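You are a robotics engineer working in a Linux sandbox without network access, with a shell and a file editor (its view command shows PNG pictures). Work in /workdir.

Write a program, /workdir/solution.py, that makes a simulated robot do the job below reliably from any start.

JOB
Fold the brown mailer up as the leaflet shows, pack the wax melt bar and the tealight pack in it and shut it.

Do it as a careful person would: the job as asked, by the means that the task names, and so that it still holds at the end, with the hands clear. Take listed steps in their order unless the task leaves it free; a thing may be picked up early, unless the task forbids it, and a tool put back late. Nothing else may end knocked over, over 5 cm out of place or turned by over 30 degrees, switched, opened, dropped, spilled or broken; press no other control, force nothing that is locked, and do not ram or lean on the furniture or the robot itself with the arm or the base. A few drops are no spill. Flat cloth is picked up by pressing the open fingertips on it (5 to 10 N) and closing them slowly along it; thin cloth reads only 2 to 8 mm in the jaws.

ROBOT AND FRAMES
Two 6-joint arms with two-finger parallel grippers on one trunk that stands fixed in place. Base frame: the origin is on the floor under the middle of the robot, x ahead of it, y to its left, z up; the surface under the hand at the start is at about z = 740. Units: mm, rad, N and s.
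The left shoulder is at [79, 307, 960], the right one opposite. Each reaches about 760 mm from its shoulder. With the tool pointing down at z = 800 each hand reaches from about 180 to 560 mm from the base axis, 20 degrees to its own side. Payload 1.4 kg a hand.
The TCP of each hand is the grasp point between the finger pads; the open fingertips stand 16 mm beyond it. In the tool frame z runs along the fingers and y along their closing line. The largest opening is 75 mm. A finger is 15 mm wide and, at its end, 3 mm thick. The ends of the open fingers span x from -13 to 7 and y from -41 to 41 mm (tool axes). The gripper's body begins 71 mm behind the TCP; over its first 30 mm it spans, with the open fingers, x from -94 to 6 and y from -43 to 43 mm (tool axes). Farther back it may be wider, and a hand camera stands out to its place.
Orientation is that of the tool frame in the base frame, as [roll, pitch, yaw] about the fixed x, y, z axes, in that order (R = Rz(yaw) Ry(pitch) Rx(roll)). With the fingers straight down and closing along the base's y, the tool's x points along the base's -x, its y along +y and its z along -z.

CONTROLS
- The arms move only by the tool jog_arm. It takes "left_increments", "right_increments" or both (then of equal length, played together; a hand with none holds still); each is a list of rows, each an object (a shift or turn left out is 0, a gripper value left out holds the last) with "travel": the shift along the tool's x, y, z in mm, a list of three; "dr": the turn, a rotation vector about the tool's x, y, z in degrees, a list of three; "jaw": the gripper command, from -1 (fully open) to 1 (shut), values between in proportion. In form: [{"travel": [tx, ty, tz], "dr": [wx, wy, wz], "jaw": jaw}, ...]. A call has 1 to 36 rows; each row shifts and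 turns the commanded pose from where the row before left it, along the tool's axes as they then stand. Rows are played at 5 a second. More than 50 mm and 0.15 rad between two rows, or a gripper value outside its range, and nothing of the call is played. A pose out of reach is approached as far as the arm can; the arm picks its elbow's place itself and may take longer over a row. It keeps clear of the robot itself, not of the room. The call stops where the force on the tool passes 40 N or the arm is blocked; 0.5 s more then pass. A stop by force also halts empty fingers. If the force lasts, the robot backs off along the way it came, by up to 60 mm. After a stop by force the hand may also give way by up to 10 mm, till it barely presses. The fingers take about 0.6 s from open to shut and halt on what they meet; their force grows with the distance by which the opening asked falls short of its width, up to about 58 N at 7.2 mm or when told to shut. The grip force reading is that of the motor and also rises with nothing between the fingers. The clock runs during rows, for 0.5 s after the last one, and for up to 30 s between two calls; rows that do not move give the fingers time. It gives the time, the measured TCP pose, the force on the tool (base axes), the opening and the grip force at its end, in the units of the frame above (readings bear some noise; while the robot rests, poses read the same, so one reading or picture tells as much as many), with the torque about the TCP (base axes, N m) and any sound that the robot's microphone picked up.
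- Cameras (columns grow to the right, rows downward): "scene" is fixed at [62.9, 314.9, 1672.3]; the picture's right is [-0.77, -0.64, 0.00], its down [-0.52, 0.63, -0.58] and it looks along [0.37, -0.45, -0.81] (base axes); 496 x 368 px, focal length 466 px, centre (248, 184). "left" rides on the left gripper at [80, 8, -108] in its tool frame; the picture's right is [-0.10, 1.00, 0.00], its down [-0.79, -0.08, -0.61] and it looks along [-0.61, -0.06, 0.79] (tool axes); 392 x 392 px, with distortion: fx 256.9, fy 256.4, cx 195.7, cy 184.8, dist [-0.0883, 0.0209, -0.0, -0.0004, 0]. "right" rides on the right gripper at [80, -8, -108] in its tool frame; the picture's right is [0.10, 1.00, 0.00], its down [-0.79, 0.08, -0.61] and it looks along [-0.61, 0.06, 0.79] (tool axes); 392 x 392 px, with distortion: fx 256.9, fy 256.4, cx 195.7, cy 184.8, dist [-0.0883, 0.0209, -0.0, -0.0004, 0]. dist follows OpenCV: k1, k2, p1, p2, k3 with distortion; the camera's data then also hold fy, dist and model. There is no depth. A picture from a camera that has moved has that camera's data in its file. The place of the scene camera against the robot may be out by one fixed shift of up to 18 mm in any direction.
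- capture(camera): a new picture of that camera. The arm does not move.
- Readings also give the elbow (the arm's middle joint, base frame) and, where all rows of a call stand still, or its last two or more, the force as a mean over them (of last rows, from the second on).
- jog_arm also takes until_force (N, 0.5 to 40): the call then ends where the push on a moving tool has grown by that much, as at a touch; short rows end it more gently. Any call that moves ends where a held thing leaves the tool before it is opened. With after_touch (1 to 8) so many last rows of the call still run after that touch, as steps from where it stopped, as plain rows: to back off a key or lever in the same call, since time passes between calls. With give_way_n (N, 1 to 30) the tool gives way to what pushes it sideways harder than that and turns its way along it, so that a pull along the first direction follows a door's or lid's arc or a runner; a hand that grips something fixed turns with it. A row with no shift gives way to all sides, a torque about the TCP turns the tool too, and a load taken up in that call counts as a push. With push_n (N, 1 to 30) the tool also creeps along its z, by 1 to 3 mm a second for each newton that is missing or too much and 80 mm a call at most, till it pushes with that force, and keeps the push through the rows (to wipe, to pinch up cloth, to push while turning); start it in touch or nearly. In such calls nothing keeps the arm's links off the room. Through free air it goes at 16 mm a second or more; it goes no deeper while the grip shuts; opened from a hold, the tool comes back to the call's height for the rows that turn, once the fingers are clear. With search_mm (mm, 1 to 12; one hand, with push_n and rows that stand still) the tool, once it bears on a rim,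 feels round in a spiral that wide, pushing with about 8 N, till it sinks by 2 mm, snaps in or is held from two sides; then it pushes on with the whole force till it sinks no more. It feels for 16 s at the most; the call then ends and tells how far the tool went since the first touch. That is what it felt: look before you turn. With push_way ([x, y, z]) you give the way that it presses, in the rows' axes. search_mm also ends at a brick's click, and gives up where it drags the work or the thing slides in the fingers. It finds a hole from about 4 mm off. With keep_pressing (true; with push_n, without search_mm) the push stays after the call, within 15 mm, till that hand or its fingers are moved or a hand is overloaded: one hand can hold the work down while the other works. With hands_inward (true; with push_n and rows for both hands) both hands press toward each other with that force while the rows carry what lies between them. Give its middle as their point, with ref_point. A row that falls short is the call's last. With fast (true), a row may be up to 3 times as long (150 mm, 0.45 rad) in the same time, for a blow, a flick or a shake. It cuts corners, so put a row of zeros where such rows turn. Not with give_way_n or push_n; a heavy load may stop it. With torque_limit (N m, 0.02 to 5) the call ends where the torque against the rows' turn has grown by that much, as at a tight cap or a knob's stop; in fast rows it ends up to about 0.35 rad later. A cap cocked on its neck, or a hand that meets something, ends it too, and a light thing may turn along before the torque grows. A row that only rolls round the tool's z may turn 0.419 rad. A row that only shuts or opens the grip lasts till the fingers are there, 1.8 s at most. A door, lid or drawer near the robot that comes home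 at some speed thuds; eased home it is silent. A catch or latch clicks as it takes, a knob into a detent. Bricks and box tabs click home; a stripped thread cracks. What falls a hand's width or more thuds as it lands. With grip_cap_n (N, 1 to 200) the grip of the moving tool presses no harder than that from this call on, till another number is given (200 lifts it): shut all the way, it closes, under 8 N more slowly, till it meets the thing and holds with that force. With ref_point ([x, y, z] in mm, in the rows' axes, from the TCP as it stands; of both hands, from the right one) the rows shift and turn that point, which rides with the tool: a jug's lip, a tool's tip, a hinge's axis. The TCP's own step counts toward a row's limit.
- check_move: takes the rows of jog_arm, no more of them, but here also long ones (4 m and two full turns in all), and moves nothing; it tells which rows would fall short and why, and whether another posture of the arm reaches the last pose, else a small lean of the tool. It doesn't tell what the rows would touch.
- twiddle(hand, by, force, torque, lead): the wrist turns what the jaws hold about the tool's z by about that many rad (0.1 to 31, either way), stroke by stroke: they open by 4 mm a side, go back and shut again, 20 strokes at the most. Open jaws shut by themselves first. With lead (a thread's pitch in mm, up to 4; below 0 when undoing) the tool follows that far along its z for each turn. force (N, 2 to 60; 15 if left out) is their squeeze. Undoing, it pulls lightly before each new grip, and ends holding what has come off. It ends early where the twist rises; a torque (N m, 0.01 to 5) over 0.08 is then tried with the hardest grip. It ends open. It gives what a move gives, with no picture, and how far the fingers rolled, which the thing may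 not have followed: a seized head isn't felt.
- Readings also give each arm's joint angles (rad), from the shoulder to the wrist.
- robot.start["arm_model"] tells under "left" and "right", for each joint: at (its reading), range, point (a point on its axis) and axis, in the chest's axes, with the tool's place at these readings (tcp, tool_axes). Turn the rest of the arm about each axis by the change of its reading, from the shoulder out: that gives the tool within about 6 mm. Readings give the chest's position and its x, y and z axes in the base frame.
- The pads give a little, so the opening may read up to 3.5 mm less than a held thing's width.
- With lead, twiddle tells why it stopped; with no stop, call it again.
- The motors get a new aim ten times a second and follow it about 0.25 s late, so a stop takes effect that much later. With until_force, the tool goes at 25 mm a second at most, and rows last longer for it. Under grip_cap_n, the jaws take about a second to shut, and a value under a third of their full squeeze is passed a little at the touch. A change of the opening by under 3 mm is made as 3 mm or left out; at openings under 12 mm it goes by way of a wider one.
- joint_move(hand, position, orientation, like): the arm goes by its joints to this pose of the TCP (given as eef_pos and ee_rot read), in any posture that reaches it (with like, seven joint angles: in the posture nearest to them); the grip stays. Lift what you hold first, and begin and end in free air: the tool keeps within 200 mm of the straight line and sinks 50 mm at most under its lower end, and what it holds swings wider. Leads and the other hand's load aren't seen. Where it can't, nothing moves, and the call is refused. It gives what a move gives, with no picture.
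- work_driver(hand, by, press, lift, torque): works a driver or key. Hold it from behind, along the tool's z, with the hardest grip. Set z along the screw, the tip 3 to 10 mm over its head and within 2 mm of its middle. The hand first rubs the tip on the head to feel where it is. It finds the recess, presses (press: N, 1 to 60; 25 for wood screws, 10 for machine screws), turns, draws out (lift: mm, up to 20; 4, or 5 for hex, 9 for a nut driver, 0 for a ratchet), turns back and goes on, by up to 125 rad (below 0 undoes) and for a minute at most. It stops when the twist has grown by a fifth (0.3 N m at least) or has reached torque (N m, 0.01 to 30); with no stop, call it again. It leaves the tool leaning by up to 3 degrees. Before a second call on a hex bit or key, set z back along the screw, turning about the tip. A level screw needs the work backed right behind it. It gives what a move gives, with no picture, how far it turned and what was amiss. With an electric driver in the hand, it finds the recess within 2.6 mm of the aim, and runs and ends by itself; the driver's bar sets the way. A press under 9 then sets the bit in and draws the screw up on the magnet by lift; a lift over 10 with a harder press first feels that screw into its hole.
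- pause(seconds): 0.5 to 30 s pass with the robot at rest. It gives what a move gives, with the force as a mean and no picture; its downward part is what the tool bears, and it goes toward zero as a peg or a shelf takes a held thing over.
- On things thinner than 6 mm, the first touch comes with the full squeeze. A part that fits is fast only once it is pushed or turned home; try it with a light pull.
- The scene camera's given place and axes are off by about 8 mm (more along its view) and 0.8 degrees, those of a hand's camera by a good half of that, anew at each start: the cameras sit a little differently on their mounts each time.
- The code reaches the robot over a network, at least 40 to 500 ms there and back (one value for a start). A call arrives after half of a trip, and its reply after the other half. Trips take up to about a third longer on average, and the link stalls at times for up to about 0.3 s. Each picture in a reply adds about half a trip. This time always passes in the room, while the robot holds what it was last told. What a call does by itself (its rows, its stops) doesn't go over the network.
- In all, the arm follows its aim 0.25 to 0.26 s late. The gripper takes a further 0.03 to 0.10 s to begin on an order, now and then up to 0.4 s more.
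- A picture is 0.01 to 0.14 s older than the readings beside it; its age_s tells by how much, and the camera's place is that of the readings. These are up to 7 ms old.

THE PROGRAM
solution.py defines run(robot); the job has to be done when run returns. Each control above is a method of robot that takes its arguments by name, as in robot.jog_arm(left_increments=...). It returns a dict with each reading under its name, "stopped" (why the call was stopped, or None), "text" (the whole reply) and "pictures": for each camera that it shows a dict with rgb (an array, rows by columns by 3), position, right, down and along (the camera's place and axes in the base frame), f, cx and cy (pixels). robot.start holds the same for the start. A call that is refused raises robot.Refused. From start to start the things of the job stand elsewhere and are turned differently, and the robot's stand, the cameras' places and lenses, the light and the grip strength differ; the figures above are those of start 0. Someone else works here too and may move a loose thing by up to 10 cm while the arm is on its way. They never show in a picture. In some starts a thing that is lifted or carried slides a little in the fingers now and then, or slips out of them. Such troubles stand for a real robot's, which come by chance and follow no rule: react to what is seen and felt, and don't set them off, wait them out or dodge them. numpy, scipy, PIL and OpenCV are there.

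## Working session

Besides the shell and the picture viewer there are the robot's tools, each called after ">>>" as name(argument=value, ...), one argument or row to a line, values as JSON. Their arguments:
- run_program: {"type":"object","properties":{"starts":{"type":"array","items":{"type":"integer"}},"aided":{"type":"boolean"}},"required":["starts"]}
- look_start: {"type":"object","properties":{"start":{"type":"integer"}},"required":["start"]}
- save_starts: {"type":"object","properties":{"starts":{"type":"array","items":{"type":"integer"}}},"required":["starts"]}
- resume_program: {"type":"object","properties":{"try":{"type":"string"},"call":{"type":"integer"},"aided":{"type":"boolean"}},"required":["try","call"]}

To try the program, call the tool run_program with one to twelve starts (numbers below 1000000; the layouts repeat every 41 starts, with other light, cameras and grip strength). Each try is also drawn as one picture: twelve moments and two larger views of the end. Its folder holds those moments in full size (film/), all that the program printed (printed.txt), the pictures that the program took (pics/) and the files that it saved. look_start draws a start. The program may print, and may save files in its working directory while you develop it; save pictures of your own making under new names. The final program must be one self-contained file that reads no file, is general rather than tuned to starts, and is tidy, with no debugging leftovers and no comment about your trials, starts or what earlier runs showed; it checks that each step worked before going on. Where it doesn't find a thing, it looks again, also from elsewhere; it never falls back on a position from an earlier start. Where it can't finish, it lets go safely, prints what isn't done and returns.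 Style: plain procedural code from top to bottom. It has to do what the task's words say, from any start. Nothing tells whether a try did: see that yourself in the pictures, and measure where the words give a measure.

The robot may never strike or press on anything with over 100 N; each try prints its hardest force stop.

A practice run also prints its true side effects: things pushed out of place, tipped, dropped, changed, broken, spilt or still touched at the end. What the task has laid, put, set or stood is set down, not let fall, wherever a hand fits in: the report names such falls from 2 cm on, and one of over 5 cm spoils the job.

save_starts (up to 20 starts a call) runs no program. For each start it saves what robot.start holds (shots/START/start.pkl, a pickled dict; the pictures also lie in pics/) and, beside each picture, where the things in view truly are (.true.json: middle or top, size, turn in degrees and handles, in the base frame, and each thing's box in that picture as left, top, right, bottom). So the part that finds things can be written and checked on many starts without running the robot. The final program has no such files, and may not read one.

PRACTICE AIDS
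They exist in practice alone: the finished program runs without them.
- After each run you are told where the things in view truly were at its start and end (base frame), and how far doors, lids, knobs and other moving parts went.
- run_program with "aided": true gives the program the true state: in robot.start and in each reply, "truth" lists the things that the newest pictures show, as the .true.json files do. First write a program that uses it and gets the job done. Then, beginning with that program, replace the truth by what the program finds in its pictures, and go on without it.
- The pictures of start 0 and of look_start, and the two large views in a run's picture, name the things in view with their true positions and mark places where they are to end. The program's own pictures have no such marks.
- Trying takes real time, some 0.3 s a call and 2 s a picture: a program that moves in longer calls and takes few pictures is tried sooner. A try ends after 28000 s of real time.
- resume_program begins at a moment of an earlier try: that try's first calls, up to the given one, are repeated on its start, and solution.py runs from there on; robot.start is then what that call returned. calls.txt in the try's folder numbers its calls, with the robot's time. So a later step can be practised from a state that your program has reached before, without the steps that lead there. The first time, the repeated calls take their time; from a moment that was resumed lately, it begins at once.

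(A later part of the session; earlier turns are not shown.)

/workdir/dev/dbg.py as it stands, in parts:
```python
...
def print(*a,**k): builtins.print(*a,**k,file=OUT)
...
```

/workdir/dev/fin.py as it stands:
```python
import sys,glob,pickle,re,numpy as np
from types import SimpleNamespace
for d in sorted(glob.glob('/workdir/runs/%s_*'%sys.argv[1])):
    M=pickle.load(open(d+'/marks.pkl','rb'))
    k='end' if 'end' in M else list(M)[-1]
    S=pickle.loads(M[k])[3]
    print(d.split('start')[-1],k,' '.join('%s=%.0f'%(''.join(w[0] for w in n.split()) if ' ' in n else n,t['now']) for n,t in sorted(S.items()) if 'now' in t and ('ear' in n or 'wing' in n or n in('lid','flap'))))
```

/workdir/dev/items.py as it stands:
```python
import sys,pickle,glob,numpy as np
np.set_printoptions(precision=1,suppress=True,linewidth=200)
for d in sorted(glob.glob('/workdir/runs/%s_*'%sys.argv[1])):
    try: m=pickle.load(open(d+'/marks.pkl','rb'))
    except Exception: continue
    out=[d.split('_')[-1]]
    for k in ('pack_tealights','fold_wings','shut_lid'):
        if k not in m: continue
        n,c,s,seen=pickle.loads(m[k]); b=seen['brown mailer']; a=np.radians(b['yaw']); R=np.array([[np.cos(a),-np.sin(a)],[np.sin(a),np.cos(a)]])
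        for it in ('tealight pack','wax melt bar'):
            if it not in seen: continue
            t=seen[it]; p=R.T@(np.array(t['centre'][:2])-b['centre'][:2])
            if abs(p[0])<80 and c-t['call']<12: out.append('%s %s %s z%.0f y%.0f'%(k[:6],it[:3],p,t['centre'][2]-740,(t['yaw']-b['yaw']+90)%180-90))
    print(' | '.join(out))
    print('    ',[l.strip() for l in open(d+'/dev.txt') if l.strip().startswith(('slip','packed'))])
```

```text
start 37: the program ran to its end; ended at 859 s after 380 calls; force stops 0; side effects: none; picture: runs/104_start37/film.png
truly, at the start (base frame, mm): brown mailer middle [418.0, 85.0, 741.0], turned -105.0 degrees; wax melt bar middle [419.0, 374.0, 749.0], turned -96.0 degrees; brown mailer inside top [422.0, 84.0, 743.0], turned -105.0 degrees; tealight pack middle [405.0, -258.0, 749.0], turned -86.0 degrees; brown mailer left front ear middle [367.0, 210.0, 741.0], turned to -0.0 degrees (shut 90.0, open 0.0); brown mailer front wall middle [338.0, 107.0, 741.0], turned to 0.0 degrees (shut 90.0, open 0.0); brown mailer left outer wall middle [449.0, 201.0, 741.0], turned to -0.0 degrees (shut 90.0, open 0.0); brown mailer left wall top middle [459.0, 235.0, 741.0], turned to -0.0 degrees (shut 90.0, open 0.0); brown mailer right front ear middle [311.0, 3.0, 741.0], turned to -0.0 degrees (shut 90.0, open 0.0); brown mailer left inner wall middle [467.0, 267.0, 741.0], turned to -0.0 degrees (shut 90.0, open 0.0); brown mailer right inner wall middle [368.0, -97.0, 741.0], turned to -0.0 degrees (shut 90.0, open 0.0); brown mailer right wall top middle [377.0, -64.0, 741.0], turned to -0.0 degrees (shut 90.0, open 0.0); brown mailer right outer wall middle [386.0, -31.0, 741.0], turned to -0.0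 degrees (shut 90.0, open 0.0); brown mailer left back ear middle [525.0, 168.0, 741.0], turned to 0.0 degrees (shut 90.0, open 0.0); brown mailer right back ear middle [468.0, -40.0, 741.0], turned to 0.0 degrees (shut 90.0, open 0.0); brown mailer back wall middle [498.0, 63.0, 741.0], turned to -0.0 degrees (shut 90.0, open 0.0)
truly, at the end (base frame, mm): brown mailer right wall top middle [390.0, -104.0, 805.0], turned to 79.9 degrees (shut 90.0, open 0.0); brown mailer left wall top middle [384.0, 66.0, 805.0], turned to 82.3 degrees (shut 90.0, open 0.0); brown mailer right outer wall middle [390.0, -107.0, 773.0], turned to 89.6 degrees (shut 90.0, open 0.0); brown mailer right inner wall middle [390.0, -100.0, 775.0], turned to 99.4 degrees (shut 90.0, open 0.0); brown mailer right lid wing middle [391.0, -93.0, 779.0], turned to 97.0 degrees (shut 90.0, open 0.0); brown mailer left outer wall middle [384.0, 70.0, 773.0], turned to 89.6 degrees (shut 90.0, open 0.0); brown mailer left inner wall middle [384.0, 63.0, 775.0], turned to 97.0 degrees (shut 90.0, open 0.0); brown mailer left lid wing middle [386.0, 53.0, 780.0], turned to 103.2 degrees (shut 90.0, open 0.0); brown mailer lid middle [388.0, -19.0, 802.0], turned to 91.5 degrees (shut 90.0, open 0.0); brown mailer front wall middle [335.0, -21.0, 773.0], turned to 89.2 degrees (shut 90.0, open 0.0); brown mailer tuck flap middle [338.0, -20.0, 772.0], turned to 88.1 degrees (shut 90.0, open 0.0); brown mailer back wall middle [438.0, -17.0, 773.0], turned to 91.2 degrees (shut 90.0, open 0.0)
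truly, parts that move: brown mailer left front ear turns from 90 (shut) to 0 (open) degrees: -0 at the start, -27.8 to 145.3 on the way, 89.4 at the end; brown mailer front wall turns from 90 (shut) to 0 (open) degrees: 0 at the start, 0 to 146.5 on the way, 89.2 at the end; brown mailer left outer wall turns from 90 (shut) to 0 (open) degrees: -0 at the start, -0 to 90.4 on the way, 89.6 at the end; brown mailer left wall top turns from 90 (shut) to 0 (open) degrees: -0 at the start, -0 to 97.7 on the way, 82.3 at the end; brown mailer right front ear turns from 90 (shut) to 0 (open) degrees: -0 at the start, -27.8 to 147 on the way, 89.5 at the end; brown mailer left inner wall turns from 90 (shut) to 0 (open) degrees: -0 at the start, -0 to 110.6 on the way, 97 at the end; brown mailer right inner wall turns from 90 (shut) to 0 (open) degrees: -0 at the start, -0 to 110.7 on the way, 99.4 at the end; brown mailer right wall top turns from 90 (shut) to 0 (open) degrees: -0 at the start, -0.1 to 99.3 on the way, 79.9 at the end
END

start 38: the program ran to its end; ended at 830 s after 370 calls; force stops 0; side effects: none; picture: runs/104_start38/film.png
truly, at the start (base frame, mm): brown mailer middle [361.0, -83.0, 741.0], turned -50.0 degrees; wax melt bar middle [351.0, 295.0, 749.0], turned -118.0 degrees; brown mailer inside top [364.0, -81.0, 743.0], turned -50.0 degrees; tealight pack middle [347.0, -339.0, 749.0], turned -91.0 degrees; brown mailer left wall top middle [261.0, 36.0, 741.0], turned to -0.0 degrees (shut 90.0, open 0.0); brown mailer left inner wall middle [239.0, 62.0, 741.0], turned to -0.0 degrees (shut 90.0, open 0.0); brown mailer left outer wall middle [283.0, 9.0, 741.0], turned to -0.0 degrees (shut 90.0, open 0.0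); brown mailer right front ear middle [367.0, -218.0, 741.0], turned to -0.0 degrees (shut 90.0, open 0.0); brown mailer left back ear middle [354.0, 52.0, 741.0], turned to 0.0 degrees (shut 90.0, open 0.0); brown mailer front wall middle [297.0, -136.0, 741.0], turned to 0.0 degrees (shut 90.0, open 0.0); brown mailer left front ear middle [229.0, -53.0, 741.0], turned to -0.0 degrees (shut 90.0, open 0.0); brown mailer right outer wall middle [438.0, -175.0, 741.0], turned to -0.0 degrees (shut 90.0, open 0.0); brown mailer right wall top middle [460.0, -202.0, 741.0], turned to -0.0 degrees (shut 90.0, open 0.0); brown mailer left lid wing middle [422.0, 99.0, 741.0], turned to 0.0 degrees (shut 90.0, open 0.0); brown mailer right inner wall middle [482.0, -228.0, 741.0], turned to -0.0 degrees (shut 90.0, open 0.0); brown mailer back wall middle [424.0, -30.0, 741.0], turned to -0.0 degrees (shut 90.0, open 0.0)
truly, at the end (base frame, mm): brown mailer right wall top middle [408.0, -92.0, 805.0], turned to 80.9 degrees (shut 90.0, open 0.0); brown mailer left wall top middle [387.0, 77.0, 805.0], turned to 79.9 degrees (shut 90.0, open 0.0); brown mailer right outer wall middle [408.0, -95.0, 773.0], turned to 89.6 degrees (shut 90.0, open 0.0); brown mailer right inner wall middle [407.0, -88.0, 775.0], turned to 98.4 degrees (shut 90.0, open 0.0); brown mailer right lid wing middle [408.0, -80.0, 779.0], turned to 98.0 degrees (shut 90.0, open 0.0); brown mailer left outer wall middle [387.0, 81.0, 773.0], turned to 89.6 degrees (shut 90.0, open 0.0); brown mailer left inner wall middle [388.0, 74.0, 775.0], turned to 99.4 degrees (shut 90.0, open 0.0); brown mailer left lid wing middle [391.0, 64.0, 780.0], turned to 103.2 degrees (shut 90.0, open 0.0);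 brown mailer lid middle [398.0, -7.0, 802.0], turned to 91.5 degrees (shut 90.0, open 0.0); brown mailer front wall middle [346.0, -13.0, 773.0], turned to 89.2 degrees (shut 90.0, open 0.0); brown mailer tuck flap middle [349.0, -13.0, 772.0], turned to 88.1 degrees (shut 90.0, open 0.0); brown mailer back wall middle [448.0, -1.0, 773.0], turned to 91.2 degrees (shut 90.0, open 0.0); mailer leaflet middle [741.0, -76.0, 873.0], turned -81.0 degrees
truly, parts that move: brown mailer left wall top turns from 90 (shut) to 0 (open) degrees: -0 at the start, -0 to 94.3 on the way, 79.9 at the end; brown mailer left inner wall turns from 90 (shut) to 0 (open) degrees: -0 at the start, -0 to 110.5 on the way, 99.4 at the end; brown mailer left outer wall turns from 90 (shut) to 0 (open) degrees: -0 at the start, -0 to 90.4 on the way, 89.6 at the end; brown mailer right front ear turns from 90 (shut) to 0 (open) degrees: -0 at the start, -25 to 147.9 on the way, 89.5 at the end; brown mailer left back ear turns from 90 (shut) to 0 (open) degrees: 0 at the start, -1.1 to 140.1 on the way, 89.5 at the end; brown mailer front wall turns from 90 (shut) to 0 (open) degrees: 0 at the start, 0 to 145.6 on the way, 89.2 at the end; brown mailer left front ear turns from 90 (shut) to 0 (open) degrees: -0 at the start, -25 to 143 on the way, 89.5 at the end; brown mailer right outer wall turns from 90 (shut) to 0 (open) degrees: -0 at the start, -0 to 90.4 on the way, 89.6 at the end
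END

start 39: the program ran to its end; ended at 888 s after 416 calls; force stops 1, the hardest at 40 N; side effects: none; picture: runs/104_start39/film.png
truly, at the start (base frame, mm): brown mailer middle [378.0, -16.0, 741.0], turned -104.0 degrees; wax melt bar middle [426.0, 281.0, 749.0], turned -92.0 degrees; brown mailer inside top [381.0, -17.0, 743.0], turned -104.0 degrees; tealight pack middle [371.0, -345.0, 749.0], turned -121.0 degrees; brown mailer right inner wall middle [333.0, -200.0, 741.0], turned to -0.0 degrees (shut 90.0, open 0.0); brown mailer right wall top middle [341.0, -167.0, 741.0], turned to -0.0 degrees (shut 90.0, open 0.0); brown mailer right outer wall middle [349.0, -133.0, 741.0], turned to -0.0 degrees (shut 90.0, open 0.0); brown mailer right back ear middle [431.0, -140.0, 741.0], turned to 0.0 degrees (shut 90.0, open 0.0); brown mailer right front ear middle [273.0, -102.0, 741.0], turned to -0.0 degrees (shut 90.0, open 0.0); brown mailer right lid wing middle [514.0, -152.0, 741.0], turned to 0.0 degrees (shut 90.0, open 0.0); brown mailer left front ear middle [324.0, 107.0, 741.0], turned to -0.0 degrees (shut 90.0, open 0.0); brown mailer front wall middle [297.0, 3.0, 741.0], turned to 0.0 degrees (shut 90.0, open 0.0); brown mailer back wall middle [458.0, -36.0, 741.0], turned to -0.0 degrees (shut 90.0, open 0.0); brown mailer left outer wall middle [406.0, 100.0, 741.0], turned to -0.0 degrees (shut 90.0, open 0.0); brown mailer lid middle [537.0, -55.0, 741.0], turned to -0.0 degrees (shut 90.0, open 0.0); brown mailer left wall top middle [414.0, 134.0, 741.0], turned to -0.0 degrees (shut 90.0, open 0.0)
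truly, at the end (base frame, mm): brown mailer right wall top middle [405.0, -100.0, 805.0], turned to 80.4 degrees (shut 90.0, open 0.0); brown mailer left wall top middle [389.0, 69.0, 805.0], turned to 80.2 degrees (shut 90.0, open 0.0); brown mailer right outer wall middle [405.0, -104.0, 773.0], turned to 89.6 degrees (shut 90.0, open 0.0); brown mailer right lid wing middle [406.0, -90.0, 779.0], turned to 94.6 degrees (shut 90.0, open 0.0); brown mailer right inner wall middle [405.0, -96.0, 775.0], turned to 98.8 degrees (shut 90.0, open 0.0); brown mailer left outer wall middle [389.0, 73.0, 773.0], turned to 89.6 degrees (shut 90.0, open 0.0); brown mailer left inner wall middle [390.0, 66.0, 775.0], turned to 99.1 degrees (shut 90.0, open 0.0); brown mailer left lid wing middle [392.0, 56.0, 780.0], turned to 103.1 degrees (shut 90.0, open 0.0); brown mailer lid middle [398.0, -15.0, 802.0], turned to 91.5 degrees (shut 90.0, open 0.0); brown mailer front wall middle [346.0, -20.0, 773.0], turned to 89.2 degrees (shut 90.0, open 0.0); brown mailer tuck flap middle [349.0, -20.0, 772.0], turned to 88.1 degrees (shut 90.0, open 0.0); brown mailer back wall middle [448.0, -11.0, 773.0], turned to 91.2 degrees (shut 90.0, open 0.0); lavender pane middle [553.0, 470.0, 807.0], turned -90.0 degrees
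truly, parts that move: brown mailer right inner wall turns from 90 (shut) to 0 (open) degrees: -0 at the start, -0 to 110.8 on the way, 98.8 at the end; brown mailer right wall top turns from 90 (shut) to 0 (open) degrees: -0 at the start, -0.1 to 99.3 on the way, 80.4 at the end; brown mailer right outer wall turns from 90 (shut) to 0 (open) degrees: -0 at the start, -0 to 90.4 on the way, 89.6 at the end; brown mailer right back ear turns from 90 (shut) to 0 (open) degrees: 0 at the start, -3.8 to 145.6 on the way, 89.5 at the end; brown mailer right front ear turns from 90 (shut) to 0 (open) degrees: -0 at the start, -26.5 to 147 on the way, 89.5 at the end; brown mailer right lid wing turns from 90 (shut) to 0 (open) degrees: 0 at the start, 0 to 164.1 on the way, 94.6 at the end; brown mailer left front ear turns from 90 (shut) to 0 (open) degrees: -0 at the start, -26.5 to 141.4 on the way, 89.5 at the end; brown mailer front wall turns from 90 (shut) to 0 (open) degrees: 0 at the start, 0 to 146.1 on the way, 89.2 at the end
fold_left_ears: a move was stopped: stopped in row 8 (left hand): the force on the too
END

start 3: the program ran to its end; ended at 769 s after 378 calls; force stops 0; side effects: none; picture: runs/104_start3/film.png
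truly, at the start (base frame, mm): brown mailer middle [396.0, -69.0, 741.0], turned -105.0 degrees; wax melt bar middle [384.0, 268.0, 749.0], turned -115.0 degrees; brown mailer inside top [400.0, -70.0, 743.0], turned -105.0 degrees; tealight pack middle [397.0, -419.0, 749.0], turned -85.0 degrees; brown mailer right inner wall middle [346.0, -251.0, 741.0], turned to -0.0 degrees (shut 90.0, open 0.0); brown mailer right wall top middle [355.0, -218.0, 741.0], turned to -0.0 degrees (shut 90.0, open 0.0); brown mailer right outer wall middle [364.0, -185.0, 741.0], turned to -0.0 degrees (shut 90.0, open 0.0); brown mailer right front ear middle [289.0, -151.0, 741.0], turned to -0.0 degrees (shut 90.0, open 0.0); brown mailer right back ear middle [446.0, -194.0, 741.0], turned to 0.0 degrees (shut 90.0, open 0.0); brown mailer left front ear middle [346.0, 56.0, 741.0], turned to -0.0 degrees (shut 90.0, open 0.0); brown mailer right lid wing middle [528.0, -209.0, 741.0], turned to 0.0 degrees (shut 90.0, open 0.0); brown mailer front wall middle [316.0, -47.0, 741.0], turned to 0.0 degrees (shut 90.0, open 0.0); brown mailer back wall middle [476.0, -91.0, 741.0], turned to -0.0 degrees (shut 90.0, open 0.0); brown mailer left outer wall middle [428.0, 47.0, 741.0], turned to -0.0 degrees (shut 90.0, open 0.0); brown mailer left wall top middle [437.0, 80.0, 741.0], turned to -0.0 degrees (shut 90.0, open 0.0); brown mailer left inner wall middle [446.0, 113.0, 741.0], turned to -0.0 degrees (shut 90.0, open 0.0)
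truly, at the end (base frame, mm): brown mailer right wall top middle [403.0, -101.0, 805.0], turned to 79.9 degrees (shut 90.0, open 0.0); brown mailer left wall top middle [384.0, 68.0, 805.0], turned to 81.9 degrees (shut 90.0, open 0.0); brown mailer right outer wall middle [403.0, -104.0, 773.0], turned to 89.6 degrees (shut 90.0, open 0.0); brown mailer right lid wing middle [403.0, -91.0, 779.0], turned to 93.2 degrees (shut 90.0, open 0.0); brown mailer right inner wall middle [402.0, -97.0, 775.0], turned to 99.4 degrees (shut 90.0, open 0.0); brown mailer left outer wall middle [384.0, 72.0, 773.0], turned to 89.6 degrees (shut 90.0, open 0.0); brown mailer left inner wall middle [385.0, 65.0, 775.0], turned to 97.4 degrees (shut 90.0, open 0.0); brown mailer left lid wing middle [387.0, 55.0, 780.0], turned to 103.2 degrees (shut 90.0, open 0.0); brown mailer lid middle [394.0, -16.0, 802.0], turned to 91.5 degrees (shut 90.0, open 0.0); brown mailer front wall middle [342.0, -22.0, 773.0], turned to 89.2 degrees (shut 90.0, open 0.0); brown mailer tuck flap middle [345.0, -22.0, 772.0], turned to 88.1 degrees (shut 90.0, open 0.0); brown mailer back wall middle [444.0, -11.0, 773.0], turned to 91.2 degrees (shut 90.0, open 0.0); lavender pane middle [553.0, 420.0, 807.0], turned -90.0 degrees; heather pane middle [673.0, 420.0, 807.0], turned -90.0 degrees; heather pane middle [553.0, 545.0, 807.0], turned -90.0 degrees
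truly, parts that move: brown mailer right inner wall turns from 90 (shut) to 0 (open) degrees: -0 at the start, -0 to 110.3 on the way, 99.4 at the end; brown mailer right wall top turns from 90 (shut) to 0 (open) degrees: -0 at the start, -0.1 to 99.3 on the way, 79.9 at the end; brown mailer right outer wall turns from 90 (shut) to 0 (open) degrees: -0 at the start, -0 to 90.4 on the way, 89.6 at the end; brown mailer right front ear turns from 90 (shut) to 0 (open) degrees: -0 at the start, -27.9 to 147.8 on the way, 89.5 at the end; brown mailer right back ear turns from 90 (shut) to 0 (open) degrees: 0 at the start, -4.3 to 141 on the way, 89.5 at the end; brown mailer left front ear turns from 90 (shut) to 0 (open) degrees: -0 at the start, -27.9 to 144.8 on the way, 89.5 at the end; brown mailer right lid wing turns from 90 (shut) to 0 (open) degrees: 0 at the start, 0 to 162.6 on the way, 93.2 at the end; brown mailer front wall turns from 90 (shut) to 0 (open) degrees: 0 at the start, 0 to 146.6 on the way, 89.2 at the end
END

start 5: the program ran to its end; ended at 794 s after 390 calls; force stops 1, the hardest at 40 N; side effects: none; picture: runs/104_start5/film.png
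truly, at the start (base frame, mm): brown mailer middle [478.0, 6.0, 741.0], turned -63.0 degrees; wax melt bar middle [496.0, 259.0, 749.0], turned -80.0 degrees; brown mailer inside top [481.0, 7.0, 743.0], turned -63.0 degrees; tealight pack middle [471.0, -382.0, 749.0], turned -72.0 degrees; brown mailer left inner wall middle [393.0, 174.0, 741.0], turned to -0.0 degrees (shut 90.0, open 0.0); brown mailer left wall top middle [408.0, 144.0, 741.0], turned to -0.0 degrees (shut 90.0, open 0.0); lavender pane middle [653.0, 420.0, 807.0], turned -90.0 degrees; heather pane middle [653.0, 545.0, 807.0], turned -90.0 degrees; brown mailer left outer wall middle [424.0, 113.0, 741.0], turned to -0.0 degrees (shut 90.0, open 0.0)
truly, at the end (base frame, mm): brown mailer right wall top middle [409.0, -104.0, 805.0], turned to 79.9 degrees (shut 90.0, open 0.0); brown mailer right outer wall middle [409.0, -107.0, 773.0], turned to 89.6 degrees (shut 90.0, open 0.0); brown mailer left wall top middle [388.0, 65.0, 804.0], turned to 92.5 degrees (shut 90.0, open 0.0); brown mailer right inner wall middle [409.0, -100.0, 775.0], turned to 99.3 degrees (shut 90.0, open 0.0); brown mailer right lid wing middle [409.0, -92.0, 779.0], turned to 98.2 degrees (shut 90.0, open 0.0); brown mailer left outer wall middle [388.0, 68.0, 773.0], turned to 89.6 degrees (shut 90.0, open 0.0); brown mailer lid middle [399.0, -19.0, 802.0], turned to 91.5 degrees (shut 90.0, open 0.0); brown mailer left inner wall middle [388.0, 61.0, 774.0], turned to 86.9 degrees (shut 90.0, open 0.0); brown mailer left lid wing middle [391.0, 52.0, 780.0], turned to 103.1 degrees (shut 90.0, open 0.0); brown mailer front wall middle [347.0, -26.0, 773.0], turned to 89.2 degrees (shut 90.0, open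 0.0); brown mailer tuck flap middle [350.0, -25.0, 772.0], turned to 88.1 degrees (shut 90.0, open 0.0); brown mailer back wall middle [449.0, -13.0, 773.0], turned to 91.2 degrees (shut 90.0, open 0.0); lavender pane middle [653.0, 420.0, 807.0], turned -90.0 degrees
truly, parts that move: brown mailer left inner wall turns from 90 (shut) to 0 (open) degrees: -0 at the start, -0 to 111 on the way, 86.9 at the end; brown mailer left wall top turns from 90 (shut) to 0 (open) degrees: -0 at the start, -0.1 to 94.1 on the way, 92.5 at the end; brown mailer left outer wall turns from 90 (shut) to 0 (open) degrees: -0 at the start, -0 to 90.4 on the way, 89.6 at the end; brown mailer left front ear turns from 90 (shut) to 0 (open) degrees: -0 at the start, -19.8 to 138.7 on the way, 89.4 at the end; brown mailer right front ear turns from 90 (shut) to 0 (open) degrees: -0 at the start, -19.8 to 148.8 on the way, 89.5 at the end; brown mailer front wall turns from 90 (shut) to 0 (open) degrees: 0 at the start, 0 to 143.7 on the way, 89.2 at the end; brown mailer left back ear turns from 90 (shut) to 0 (open) degrees: 0 at the start, -0.7 to 138.8 on the way, 89.5 at the end; brown mailer right outer wall turns from 90 (shut) to 0 (open) degrees: -0 at the start, -0 to 90.4 on the way, 89.6 at the end
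END

start 12: the program ran to its end; ended at 844 s after 391 calls; force stops 0; side effects: none; picture: runs/104_start12/film.png
truly, at the start (base frame, mm): brown mailer middle [361.0, -154.0, 741.0], turned -60.0 degrees; wax melt bar middle [349.0, 264.0, 749.0], turned -127.0 degrees; brown mailer inside top [364.0, -152.0, 743.0], turned -60.0 degrees; tealight pack middle [375.0, -413.0, 749.0], turned -87.0 degrees; brown mailer left inner wall middle [268.0, 10.0, 741.0], turned to -0.0 degrees (shut 90.0, open 0.0); brown mailer left wall top middle [285.0, -19.0, 741.0], turned to -0.0 degrees (shut 90.0, open 0.0); brown mailer left outer wall middle [302.0, -50.0, 741.0], turned to -0.0 degrees (shut 90.0, open 0.0); brown mailer left back ear middle [379.0, -20.0, 741.0], turned to 0.0 degrees (shut 90.0, open 0.0); brown mailer left front ear middle [237.0, -101.0, 741.0], turned to -0.0 degrees (shut 90.0, open 0.0); brown mailer right front ear middle [343.0, -288.0, 741.0], turned to -0.0 degrees (shut 90.0, open 0.0); brown mailer front wall middle [289.0, -195.0, 741.0], turned to 0.0 degrees (shut 90.0, open 0.0); brown mailer left lid wing middle [454.0, 14.0, 741.0], turned to 0.0 degrees (shut 90.0, open 0.0); brown mailer right outer wall middle [420.0, -259.0, 741.0], turned to -0.0 degrees (shut 90.0, open 0.0); brown mailer right wall top middle [437.0, -289.0, 741.0], turned to -0.0 degrees (shut 90.0, open 0.0); brown mailer right inner wall middle [454.0, -318.0, 741.0], turned to -0.0 degrees (shut 90.0, open 0.0); brown mailer back wall middle [433.0, -113.0, 741.0], turned to -0.0 degrees (shut 90.0, open 0.0)
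truly, at the end (base frame, mm): brown mailer right wall top middle [398.0, -93.0, 805.0], turned to 80.2 degrees (shut 90.0, open 0.0); brown mailer left wall top middle [384.0, 77.0, 805.0], turned to 80.6 degrees (shut 90.0, open 0.0); brown mailer right outer wall middle [398.0, -96.0, 773.0], turned to 89.6 degrees (shut 90.0, open 0.0); brown mailer right inner wall middle [398.0, -89.0, 775.0], turned to 99.1 degrees (shut 90.0, open 0.0); brown mailer right lid wing middle [399.0, -82.0, 779.0], turned to 96.7 degrees (shut 90.0, open 0.0); brown mailer left outer wall middle [383.0, 80.0, 773.0], turned to 89.6 degrees (shut 90.0, open 0.0); brown mailer left inner wall middle [384.0, 73.0, 775.0], turned to 98.7 degrees (shut 90.0, open 0.0); brown mailer left lid wing middle [386.0, 64.0, 780.0], turned to 103.2 degrees (shut 90.0, open 0.0); brown mailer lid middle [391.0, -8.0, 802.0], turned to 91.5 degrees (shut 90.0, open 0.0); brown mailer front wall middle [339.0, -12.0, 773.0], turned to 89.2 degrees (shut 90.0, open 0.0); brown mailer tuck flap middle [342.0, -12.0, 772.0], turned to 88.1 degrees (shut 90.0, open 0.0); brown mailer back wall middle [442.0, -4.0, 773.0], turned to 91.2 degrees (shut 90.0, open 0.0); lavender pane middle [503.0, 420.0, 807.0], turned -90.0 degrees; heather pane middle [623.0, 420.0, 807.0], turned -90.0 degrees; mailer leaflet middle [721.0, -107.0, 873.0], turned -92.0 degrees
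truly, parts that move: brown mailer left inner wall turns from 90 (shut) to 0 (open) degrees: -0 at the start, -0 to 110 on the way, 98.7 at the end; brown mailer left wall top turns from 90 (shut) to 0 (open) degrees: -0 at the start, -0 to 95.4 on the way, 80.6 at the end; brown mailer left outer wall turns from 90 (shut) to 0 (open) degrees: -0 at the start, -0 to 90.4 on the way, 89.6 at the end; brown mailer left back ear turns from 90 (shut) to 0 (open) degrees: 0 at the start, -1.3 to 141.7 on the way, 89.5 at the end; brown mailer left front ear turns from 90 (shut) to 0 (open) degrees: -0 at the start, -21.9 to 144 on the way, 89.5 at the end; brown mailer right front ear turns from 90 (shut) to 0 (open) degrees: -0 at the start, -21.9 to 150.4 on the way, 89.5 at the end; brown mailer front wall turns from 90 (shut) to 0 (open) degrees: 0 at the start, 0 to 144.5 on the way, 89.2 at the end; brown mailer left lid wing turns from 90 (shut) to 0 (open) degrees: 0 at the start, 0 to 172 on the way, 103.2 at the end
pack_wax: a move was stopped: stopped in row 4 (left hand): the arm was blocked 
END

start 18: the program ran to its end; ended at 817 s after 383 calls; force stops 0; side effects: none; picture: runs/104_start18/film.png
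truly, at the start (base frame, mm): brown mailer middle [410.0, -32.0, 741.0], turned -120.0 degrees; wax melt bar middle [465.0, 289.0, 749.0], turned -111.0 degrees; brown mailer inside top [414.0, -34.0, 743.0], turned -120.0 degrees; tealight pack middle [462.0, -363.0, 749.0], turned -89.0 degrees; brown mailer right outer wall middle [350.0, -136.0, 741.0], turned to -0.0 degrees (shut 90.0, open 0.0); brown mailer right wall top middle [333.0, -166.0, 741.0], turned to -0.0 degrees (shut 90.0, open 0.0); brown mailer right front ear middle [286.0, -85.0, 741.0], turned to -0.0 degrees (shut 90.0, open 0.0); brown mailer right inner wall middle [316.0, -196.0, 741.0], turned to -0.0 degrees (shut 90.0, open 0.0); brown mailer left front ear middle [393.0, 102.0, 741.0], turned to -0.0 degrees (shut 90.0, open 0.0); brown mailer front wall middle [338.0, 9.0, 741.0], turned to 0.0 degrees (shut 90.0, open 0.0); brown mailer right back ear middle [427.0, -166.0, 741.0], turned to 0.0 degrees (shut 90.0, open 0.0); brown mailer left outer wall middle [470.0, 72.0, 741.0], turned to -0.0 degrees (shut 90.0, open 0.0); brown mailer left wall top middle [487.0, 103.0, 741.0], turned to -0.0 degrees (shut 90.0, open 0.0); brown mailer back wall middle [482.0, -73.0, 741.0], turned to -0.0 degrees (shut 90.0, open 0.0); brown mailer left inner wall middle [504.0, 132.0, 741.0], turned to -0.0 degrees (shut 90.0, open 0.0); brown mailer right lid wing middle [503.0, -200.0, 741.0], turned to 0.0 degrees (shut 90.0, open 0.0)
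truly, at the end (base frame, mm): brown mailer left wall top middle [385.0, 79.0, 805.0], turned to 80.9 degrees (shut 90.0, open 0.0); brown mailer right wall top middle [405.0, -90.0, 805.0], turned to 79.8 degrees (shut 90.0, open 0.0); brown mailer left outer wall middle [384.0, 83.0, 773.0], turned to 89.6 degrees (shut 90.0, open 0.0); brown mailer right outer wall middle [406.0, -93.0, 773.0], turned to 89.6 degrees (shut 90.0, open 0.0); brown mailer left inner wall middle [385.0, 76.0, 775.0], turned to 98.3 degrees (shut 90.0, open 0.0); brown mailer right inner wall middle [405.0, -86.0, 775.0], turned to 99.4 degrees (shut 90.0, open 0.0); brown mailer right lid wing middle [405.0, -78.0, 779.0], turned to 97.7 degrees (shut 90.0, open 0.0); brown mailer lid middle [395.0, -5.0, 802.0], turned to 91.5 degrees (shut 90.0, open 0.0); brown mailer front wall middle [343.0, -12.0, 773.0], turned to 89.2 degrees (shut 90.0, open 0.0); brown mailer tuck flap middle [346.0, -11.0, 772.0], turned to 88.1 degrees (shut 90.0, open 0.0); brown mailer back wall middle [445.0, 1.0, 773.0], turned to 91.2 degrees (shut 90.0, open 0.0); lavender pane middle [603.0, 470.0, 807.0], turned -90.0 degrees
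truly, parts that move: brown mailer right outer wall turns from 90 (shut) to 0 (open) degrees: -0 at the start, -0 to 90.4 on the way, 89.6 at the end; brown mailer right wall top turns from 90 (shut) to 0 (open) degrees: -0 at the start, -0.1 to 99.3 on the way, 79.8 at the end; brown mailer right front ear turns from 90 (shut) to 0 (open) degrees: -0 at the start, -23.7 to 144.6 on the way, 89.5 at the end; brown mailer right inner wall turns from 90 (shut) to 0 (open) degrees: -0 at the start, -0 to 110.4 on the way, 99.4 at the end; brown mailer left front ear turns from 90 (shut) to 0 (open) degrees: -0 at the start, -23.7 to 144.4 on the way, 89.5 at the end; brown mailer front wall turns from 90 (shut) to 0 (open) degrees: 0 at the start, 0 to 145.1 on the way, 89.2 at the end; brown mailer right back ear turns from 90 (shut) to 0 (open) degrees: 0 at the start, -4.1 to 141.3 on the way, 89.5 at the end; brown mailer left outer wall turns from 90 (shut) to 0 (open) degrees: -0 at the start, -0 to 90.4 on the way, 89.6 at the end
END

start 20: the program ran to its end; ended at 818 s after 369 calls; force stops 0; side effects: none; picture: runs/104_start20/film.png
truly, at the start (base frame, mm): brown mailer middle [351.0, -59.0, 741.0], turned -84.0 degrees; wax melt bar middle [424.0, 264.0, 749.0], turned -85.0 degrees; brown mailer inside top [355.0, -58.0, 743.0], turned -84.0 degrees; tealight pack middle [427.0, -384.0, 749.0], turned -90.0 degrees; brown mailer left inner wall middle [331.0, 129.0, 741.0], turned to -0.0 degrees (shut 90.0, open 0.0); brown mailer left wall top middle [334.0, 95.0, 741.0], turned to -0.0 degrees (shut 90.0, open 0.0); brown mailer left outer wall middle [338.0, 61.0, 741.0], turned to -0.0 degrees (shut 90.0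, open 0.0); brown mailer left front ear middle [258.0, 40.0, 741.0], turned to -0.0 degrees (shut 90.0, open 0.0); brown mailer left back ear middle [420.0, 57.0, 741.0], turned to 0.0 degrees (shut 90.0, open 0.0); brown mailer right wall top middle [368.0, -212.0, 741.0], turned to -0.0 degrees (shut 90.0, open 0.0); brown mailer right inner wall middle [371.0, -246.0, 741.0], turned to -0.0 degrees (shut 90.0, open 0.0); brown mailer right outer wall middle [364.0, -178.0, 741.0], turned to -0.0 degrees (shut 90.0, open 0.0); brown mailer right front ear middle [281.0, -174.0, 741.0], turned to -0.0 degrees (shut 90.0, open 0.0); brown mailer right back ear middle [444.0, -157.0, 741.0], turned to 0.0 degrees (shut 90.0, open 0.0); brown mailer front wall middle [269.0, -67.0, 741.0], turned to 0.0 degrees (shut 90.0, open 0.0); brown mailer left lid wing middle [504.0, 59.0, 741.0], turned to 0.0 degrees (shut 90.0, open 0.0)
truly, at the end (base frame, mm): brown mailer right wall top middle [405.0, -100.0, 805.0], turned to 79.1 degrees (shut 90.0, open 0.0); brown mailer left wall top middle [393.0, 70.0, 805.0], turned to 79.0 degrees (shut 90.0, open 0.0); brown mailer right outer wall middle [405.0, -103.0, 773.0], turned to 89.7 degrees (shut 90.0, open 0.0); brown mailer right inner wall middle [405.0, -96.0, 775.0], turned to 100.1 degrees (shut 90.0, open 0.0); brown mailer right lid wing middle [406.0, -89.0, 779.0], turned to 97.6 degrees (shut 90.0, open 0.0); brown mailer left outer wall middle [392.0, 73.0, 773.0], turned to 89.7 degrees (shut 90.0, open 0.0); brown mailer left inner wall middle [393.0, 66.0, 775.0], turned to 100.2 degrees (shut 90.0, open 0.0); brown mailer left lid wing middle [395.0, 57.0, 780.0], turned to 103.2 degrees (shut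 90.0, open 0.0); brown mailer lid middle [399.0, -15.0, 802.0], turned to 91.5 degrees (shut 90.0, open 0.0); brown mailer front wall middle [347.0, -19.0, 773.0], turned to 89.2 degrees (shut 90.0, open 0.0); brown mailer tuck flap middle [350.0, -19.0, 772.0], turned to 88.1 degrees (shut 90.0, open 0.0); brown mailer back wall middle [449.0, -11.0, 773.0], turned to 91.2 degrees (shut 90.0, open 0.0); lavender pane middle [553.0, 420.0, 807.0], turned -90.0 degrees
truly, parts that move: brown mailer left inner wall turns from 90 (shut) to 0 (open) degrees: -0 at the start, -0 to 110.4 on the way, 100.2 at the end; brown mailer left wall top turns from 90 (shut) to 0 (open) degrees: -0 at the start, -0 to 93.4 on the way, 79 at the end; brown mailer left outer wall turns from 90 (shut) to 0 (open) degrees: -0 at the start, -0 to 90.4 on the way, 89.7 at the end; brown mailer left front ear turns from 90 (shut) to 0 (open) degrees: -0 at the start, -26.5 to 140.6 on the way, 89.5 at the end; brown mailer left back ear turns from 90 (shut) to 0 (open) degrees: 0 at the start, -2 to 145.1 on the way, 89.5 at the end; brown mailer right wall top turns from 90 (shut) to 0 (open) degrees: -0 at the start, -0.1 to 98.2 on the way, 79.1 at the end; brown mailer right inner wall turns from 90 (shut) to 0 (open) degrees: -0 at the start, -0 to 111.3 on the way, 100.1 at the end; brown mailer right outer wall turns from 90 (shut) to 0 (open) degrees: -0 at the start, -0 to 90.4 on the way, 89.7 at the end
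END

start 22: the program ran to its end; ended at 842 s after 411 calls; force stops 0; side effects: none; picture: runs/104_start22/film.png
truly, at the start (base frame, mm): brown mailer middle [454.0, -30.0, 741.0], turned -113.0 degrees; wax melt bar middle [447.0, 361.0, 749.0], turned -112.0 degrees; brown mailer inside top [458.0, -31.0, 743.0], turned -113.0 degrees; tealight pack middle [441.0, -310.0, 749.0], turned -71.0 degrees; brown mailer right front ear middle [338.0, -98.0, 741.0], turned to -0.0 degrees (shut 90.0, open 0.0); brown mailer left front ear middle [420.0, 101.0, 741.0], turned to -0.0 degrees (shut 90.0, open 0.0); brown mailer right outer wall middle [408.0, -141.0, 741.0], turned to -0.0 degrees (shut 90.0, open 0.0); brown mailer right wall top middle [395.0, -173.0, 741.0], turned to -0.0 degrees (shut 90.0, open 0.0); brown mailer right inner wall middle [382.0, -204.0, 741.0], turned to -0.0 degrees (shut 90.0, open 0.0); brown mailer front wall middle [378.0, 2.0, 741.0], turned to 0.0 degrees (shut 90.0, open 0.0); brown mailer left wall top middle [514.0, 113.0, 741.0], turned to -0.0 degrees (shut 90.0, open 0.0); brown mailer left outer wall middle [500.0, 81.0, 741.0], turned to -0.0 degrees (shut 90.0, open 0.0); brown mailer left inner wall middle [527.0, 144.0, 741.0], turned to -0.0 degrees (shut 90.0, open 0.0); brown mailer right back ear middle [488.0, -160.0, 741.0], turned to 0.0 degrees (shut 90.0, open 0.0); brown mailer back wall middle [531.0, -62.0, 741.0], turned to -0.0 degrees (shut 90.0, open 0.0); brown mailer left back ear middle [571.0, 38.0, 741.0], turned to 0.0 degrees (shut 90.0, open 0.0)
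truly, at the end (base frame, mm): brown mailer left wall top middle [384.0, 86.0, 804.0], turned to 92.6 degrees (shut 90.0, open 0.0); brown mailer right wall top middle [410.0, -82.0, 805.0], turned to 80.7 degrees (shut 90.0, open 0.0); brown mailer left outer wall middle [384.0, 90.0, 773.0], turned to 89.6 degrees (shut 90.0, open 0.0); brown mailer left inner wall middle [385.0, 83.0, 774.0], turned to 86.7 degrees (shut 90.0, open 0.0); brown mailer left lid wing middle [388.0, 73.0, 780.0], turned to 103.2 degrees (shut 90.0, open 0.0); brown mailer right outer wall middle [410.0, -85.0, 773.0], turned to 89.6 degrees (shut 90.0, open 0.0); brown mailer right lid wing middle [410.0, -73.0, 779.0], turned to 91.3 degrees (shut 90.0, open 0.0); brown mailer right inner wall middle [409.0, -78.0, 775.0], turned to 98.6 degrees (shut 90.0, open 0.0); brown mailer lid middle [397.0, 2.0, 802.0], turned to 91.5 degrees (shut 90.0, open 0.0); brown mailer front wall middle [346.0, -6.0, 773.0], turned to 89.2 degrees (shut 90.0, open 0.0); brown mailer tuck flap middle [349.0, -5.0, 772.0], turned to 88.1 degrees (shut 90.0, open 0.0); brown mailer back wall middle [447.0, 10.0, 773.0], turned to 91.2 degrees (shut 90.0, open 0.0)
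truly, parts that move: brown mailer right front ear turns from 90 (shut) to 0 (open) degrees: -0 at the start, -27.4 to 148.6 on the way, 89.5 at the end; brown mailer left front ear turns from 90 (shut) to 0 (open) degrees: -0 at the start, -27.4 to 136.3 on the way, 89.4 at the end; brown mailer right outer wall turns from 90 (shut) to 0 (open) degrees: -0 at the start, -0 to 90.4 on the way, 89.6 at the end; brown mailer right wall top turns from 90 (shut) to 0 (open) degrees: -0 at the start, -0.1 to 99.4 on the way, 80.7 at the end; brown mailer right inner wall turns from 90 (shut) to 0 (open) degrees: -0 at the start, -0 to 110.2 on the way, 98.6 at the end; brown mailer front wall turns from 90 (shut) to 0 (open) degrees: 0 at the start, 0 to 146.4 on the way, 89.2 at the end; brown mailer left wall top turns from 90 (shut) to 0 (open) degrees: -0 at the start, -1 to 94.2 on the way, 92.6 at the end; brown mailer left outer wall turns from 90 (shut) to 0 (open) degrees: -0 at the start, -0 to 90.4 on the way, 89.6 at the end
END
```

```bash
cd /workdir/dev; python3 fin.py 104; python3 items.py 104 | cut -c1-260; python3 - <<'EOF'
import re
for s,a,b in ((36,'raise_back','turn_mailer'),(39,'fold_left_ears','raise_left'),(12,'pack_wax','pack_tea'),(5,'STOP','start_front'),(22,'fold_wings','shut_lid')):
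    t=open('/workdir/runs/104_start%d/dev.txt'%s).read()
    print('=====',s); print('\n'.join(l[:150] for l in t[t.find(a):t.find('\n'+b)].splitlines()))
EOF
```

```text
12 end flap=88 lbe=90 lfe=90 llw=103 lid=92 rbe=90 rfe=90 rlw=97
18 end flap=88 lbe=90 lfe=90 llw=103 lid=92 rbe=90 rfe=90 rlw=98
20 end flap=88 lbe=90 lfe=90 llw=103 lid=92 rbe=90 rfe=90 rlw=98
22 end flap=88 lbe=90 lfe=89 llw=103 lid=92 rbe=90 rfe=90 rlw=91
3 end flap=88 lbe=90 lfe=90 llw=103 lid=92 rbe=90 rfe=90 rlw=93
31 end flap=88 lbe=90 lfe=90 llw=103 lid=92 rbe=90 rfe=90 rlw=97
33 end flap=88 lbe=90 lfe=90 llw=103 lid=92 rbe=90 rfe=90 rlw=98
36 end flap=88 lbe=90 lfe=90 llw=103 lid=92 rbe=90 rfe=90 rlw=98
37 end flap=88 lbe=90 lfe=89 llw=103 lid=92 rbe=90 rfe=90 rlw=97
38 end flap=88 lbe=90 lfe=90 llw=103 lid=92 rbe=90 rfe=90 rlw=98
39 end flap=88 lbe=90 lfe=90 llw=103 lid=92 rbe=90 rfe=90 rlw=95
5 end flap=88 lbe=90 lfe=89 llw=103 lid=92 rbe=90 rfe=90 rlw=98
start12 | pack_t wax [-3.  -2.1] z12 y0 | fold_w tea [ 3.  -0.9] z30 y0 | fold_w wax [-3.  -2.1] z12 y0 | shut_l tea [ 2.4 -7.2] z30 y-2
     ['slip 0.68 -2.2', 'packed 0.93 [-1.1 -3.6] true [-3.  -2.1]', 'slip 0.74 4.1', 'packed 0.91 [ 3.8 -2.1] true [ 3.  -0.9]']
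start18 | pack_t wax [ 2.  -1.1] z12 y0 | fold_w tea [ 2.  -0.1] z30 y-1 | fold_w wax [ 2.  -1.1] z12 y0 | shut_l tea [ 1.5 -5.2] z30 y-1
     ['slip 0.59 4.3', 'packed 0.93 [ 1.3 -2.6] true [ 2.  -1.1]', 'slip 0.79 10.7', 'packed 0.92 [ 4.4 -0.3] true [ 2.  -0.1]']
start20 | pack_t wax [-2.  2.] z12 y1 | fold_w tea [ 3.  -0.1] z30 y0 | fold_w wax [-2.  2.] z12 y1 | shut_l tea [ 2.6 -5.2] z30 y-1 | shut_l wax [-2.3 -2.8] z12 y1
     ['slip 0.66 -4.2', 'packed 0.94 [-1.4  0.2] true [-2.  2.]', 'slip 0.75 6.2', 'packed 0.9 [5.5 0.1] true [ 3.  -0.1]']
start22 | pack_t wax [-1. -0.] z12 y1 | fold_w tea [ 4.1 -2.9] z30 y0 | fold_w wax [-1. -0.] z12 y1 | shut_l tea [  2.8 -10.4] z30 y-1 | shut_l wax [-1.8 -6.8] z12 y1
     ['slip 0.7 -4.8', 'packed 0.93 [-14.1   5.5] true [-14.9   5.3]', 'packed 0.95 [-1.9 -1.9] true [-1. -0.]', 'slip 0.7 8.0', 'packed 0.93 [ 1.  -3.3] true [ 0. -2.]', 'packed 0.93 [ 3.3 -3.6] true [ 4.1 -2.9]']
start3 | pack_t wax [-2.  0.] z12 y1 | fold_w tea [ 1. -0.] z30 y-1 | fold_w wax [-2.  0.] z12 y1 | shut_l tea [ 0.3 -7.1] z30 y-4 | shut_l wax [-2.6 -5.8] z12 y-1
     ['slip 0.81 3.5', 'packed 0.94 [-2.1  0.4] true [-2.  0.]', 'slip 0.71 6.9', 'packed 0.91 [ 2.4 -0.1] true [ 1. -0.]']
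start31 | pack_t wax [-3.   1.1] z12 y0 | fold_w tea [0.1 2. ] z30 y-2 | fold_w wax [-3.   1.1] z12 y0 | shut_l tea [-0.5 -4. ] z30 y-3
     ['slip 0.7 -4.8', 'packed 0.94 [-1.9  1. ] true [-3.   1.1]', 'slip 0.71 5.4', 'packed 0.83 [4.3 0.3] true [0.1 2. ]']
start33 | pack_t wax [0. 0.] z12 y0 | fold_w tea [4.  0.9] z30 y0 | fold_w wax [-1.  0.] z12 y0 | shut_l tea [ 3.3 -8.3] z30 y-2 | shut_l wax [-1.7 -7.9] z12 y-1
     ['slip 0.6 19.8', 'packed 0.94 [-1.5  0.3] true [0. 0.]', 'slip 0.75 30.0', 'packed 0.62 [22.1  0.7] true [46.   0.2]', 'packed 0.75 [22.1  4.3] true [28.   2.5]', 'packed 0.85 [9.8 3. ] true [12.1  3.8]', 'packed 0.91 [ 5.7 -0.8] true [4.  0.9]']
start36 | pack_t wax [-1.  4.] z12 y1 | fold_w tea [1. 2.] z30 y0 | fold_w wax [-0.9  3. ] z12 y0 | shut_l tea [ 0.7 -4.1] z30 y0 | shut_l wax [-1.2 -2.9] z12 y0
     ['slip 0.8 6.8', 'packed 0.95 [-0.5  1. ] true [-1.  4.]', 'slip 0.76 -1.1', 'packed 0.87 [-1.7  0.8] true [-4.  1.]', 'packed 0.89 [2.2 0.8] true [1. 2.]']
start37 | pack_t wax [ 1. -0.] z12 y1 | fold_w tea [-1.  5.] z30 y0 | fold_w wax [ 1. -0.] z12 y1 | shut_l tea [-1.   0.1] z30 y-1 | shut_l wax [-0.2 -4. ] z12 y-1
     ['slip 0.72 -0.5', 'packed 0.93 [ 0.1 -1.3] true [1. 0.]', 'slip 0.83 0.7', 'packed 0.89 [1.3 5.4] true [-1.  5.]']
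start38 | pack_t wax [3.  1.9] z12 y1 | fold_w tea [0.1 4. ] z30 y-1 | fold_w wax [3.  1.9] z12 y1 | shut_l tea [-0.2 -2. ] z30 y-2 | shut_l wax [ 2.6 -3.3] z12 y0
     ['slip 0.66 -0.5', 'packed 0.93 [ 1.6 -0.2] true [3.  1.9]', 'slip 0.74 5.7', 'packed 0.86 [4.1 3.7] true [0.1 4. ]']
start39 | pack_t wax [-4.   0.1] z12 y0 | fold_w tea [7.2 5.8] z30 y0 | fold_w wax [-4.   1.1] z12 y1 | shut_l tea [ 6.8 -2.7] z30 y-2 | shut_l wax [-4.6 -5.5] z12 y0
     ['slip 0.64 -6.1', 'packed 0.94 [-3.4 -0.3] true [-4.   0.1]', 'slip 0.85 6.2', 'packed 0.91 [7.6 4.8] true [7.1 3.8]', 'packed 0.89 [5.4 5. ] true [7.2 5.8]']
start5 | pack_t wax [ 2. -1.] z12 y1 | fold_w tea [ 6.  -2.1] z30 y0 | fold_w wax [ 2. -1.] z12 y1 | shut_l tea [ 5.2 -7.6] z30 y-2 | shut_l wax [ 0.4 -6.1] z12 y0
     ['slip 0.64 -2.4', 'packed 0.95 [-5.4 -1. ] true [-4.   0.1]', 'packed 0.95 [ 0.4 -1.4] true [ 2. -1.]', 'slip 0.83 6.4', 'packed 0.86 [ 6.4 -1.9] true [ 6.  -2.1]']
===== 36
raise_back_wall 182 c99
  L10 c106 q0.59 [406 -84 y4] 
    .peak [407 -86 y3] back=100
  L11 c118 q0.57 [407 -86 y2] back=52 | back~43 lid~14
TROUBLE the back panel does not stay folded
  L12 c131 q0.59* [407 -86 y2]  | back~44 lid~9
raise_back_wall 231 c131
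  L13 c138 q0.43 [407 -86 y2]  | lid~7
    .peak [407 -86 y2] back=102 lid=-4
  L14 c150 q0.53 [407 -86 y2] back=54 lid=-1
===== 39
fold_left_ears 294 c147
  L17 c150 q0.55 [409 -20 y-89] 
  L18 c157 q0.59 [409 -20 y-89] 
    .peak [410 -21 y-89] lfe=141
  L19 c163 q0.59 [410 -21 y-89] lfe=83
STOP stopped in row 8 (left hand): the force on the tool passed its limit at 40 N (the readings are from after the stop); the commanded pose is now th
TROUBLE a move was stopped: stopped in row 8 (left hand): the force on the tool passed its limit at 40 N (the readings are from after the stop); the c
  L20 c179 q0.38* [410 -21 y-89] 
fold_left_ears 357 c179
  L21 c182 q0.39 [410 -21 y-89] 
  L22 c187 q0.56 [411 -20 y-88] front=83
    .peak [411 -20 y-88] lbe=140
  L23 c193 q0.58 [411 -20 y-88] lbe=82
===== 12
pack_wax 557 c258
  item [346. 264.] 54 d [-3.  0.] 1
IK left miss 1 lean 84 [-0.6, 1.09, 1.98, 1.35, 0.46, 2.02]
IK left miss 1 lean 84 [-0.6, 1.27, 1.87, 1.27, 0.46, 2.02]
STOP stopped in row 4 (left hand): the arm was blocked (forearm on something outside); the commanded pose is now the measured one
TROUBLE a move was stopped: stopped in row 4 (left hand): the arm was blocked (forearm on something outside); the commanded pose is now the measured o
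IK left miss 1 lean 16 [-0.94, 0.99, 1.74, 1.5, 0.65, 2.02]
IK left miss 1 lean 22 [-1.05, 0.53, 1.88, 1.5, 0.54, 2.02]
  L29 c277 q0.52* [390 7 y-91] 
pack_wax 599 c277
  item [344. 260.] 54 d [-1.  0.] 0
  L30 c287 q0.48 [390 7 y-91] 
  slip 0.68 -2.2
down l goal [-10.   0.   9.] err [-1.1 -2.2  1.9] felt [ 1.   1.2 -6.2] [390 7 y-91] 
  L31 c294 q0.54 [390 7 y-91] 
  packed 0.93 [-1.1 -3.6] true [-3.  -2.1]
===== 5
STOP stopped in row 11 (left hand): the force on the tool passed its limit at 40 N (the readings are from after the stop); the commanded pose is now t
  L1 c15 q0.61 [408 -54 y-32] 
  L2 c21 q0.63 [418 -68 y4] 
  L3 c24 q0.67 [418 -68 y4] 
  L4 c44 q0.70 [418 -68 y4] back=7
    .peak [420 -69 y3 t7] flap=115
  L5 c62 q0.60 [420 -70 y3] flap=65 | d[-6 -1 -0]
===== 22
fold_wings 688 c333
  L36 c335 q0.64 [412 2 y-91]  | lt~81 li~100
  L37 c339 q0.45 [412 2 y-91]  | lt~81 li~100
  L38 c347 q0.62 [405 3 y-91] back=90 llw=100 rlw=56 | d[7 0 0] | lt~81 li~100
    .clamped [406 6 y-92 t1] rlw=153
  L39 c354 q0.45 [409 12 y-94 t1] llw=58 | d[3 -7 1] | lt~81 rlw~161
    .clamped [410 14 y-95] llw=161 lid=-33
  L40 c361 q0.54 [410 10 y-94] rlw=92 | lt~81 li~100
    .forward [415 2 y-90] llw=172 lid=62
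  L41 c370 q0.41 [409 1 y-83] llw=103 lid=29 | lt~81 li~100
```

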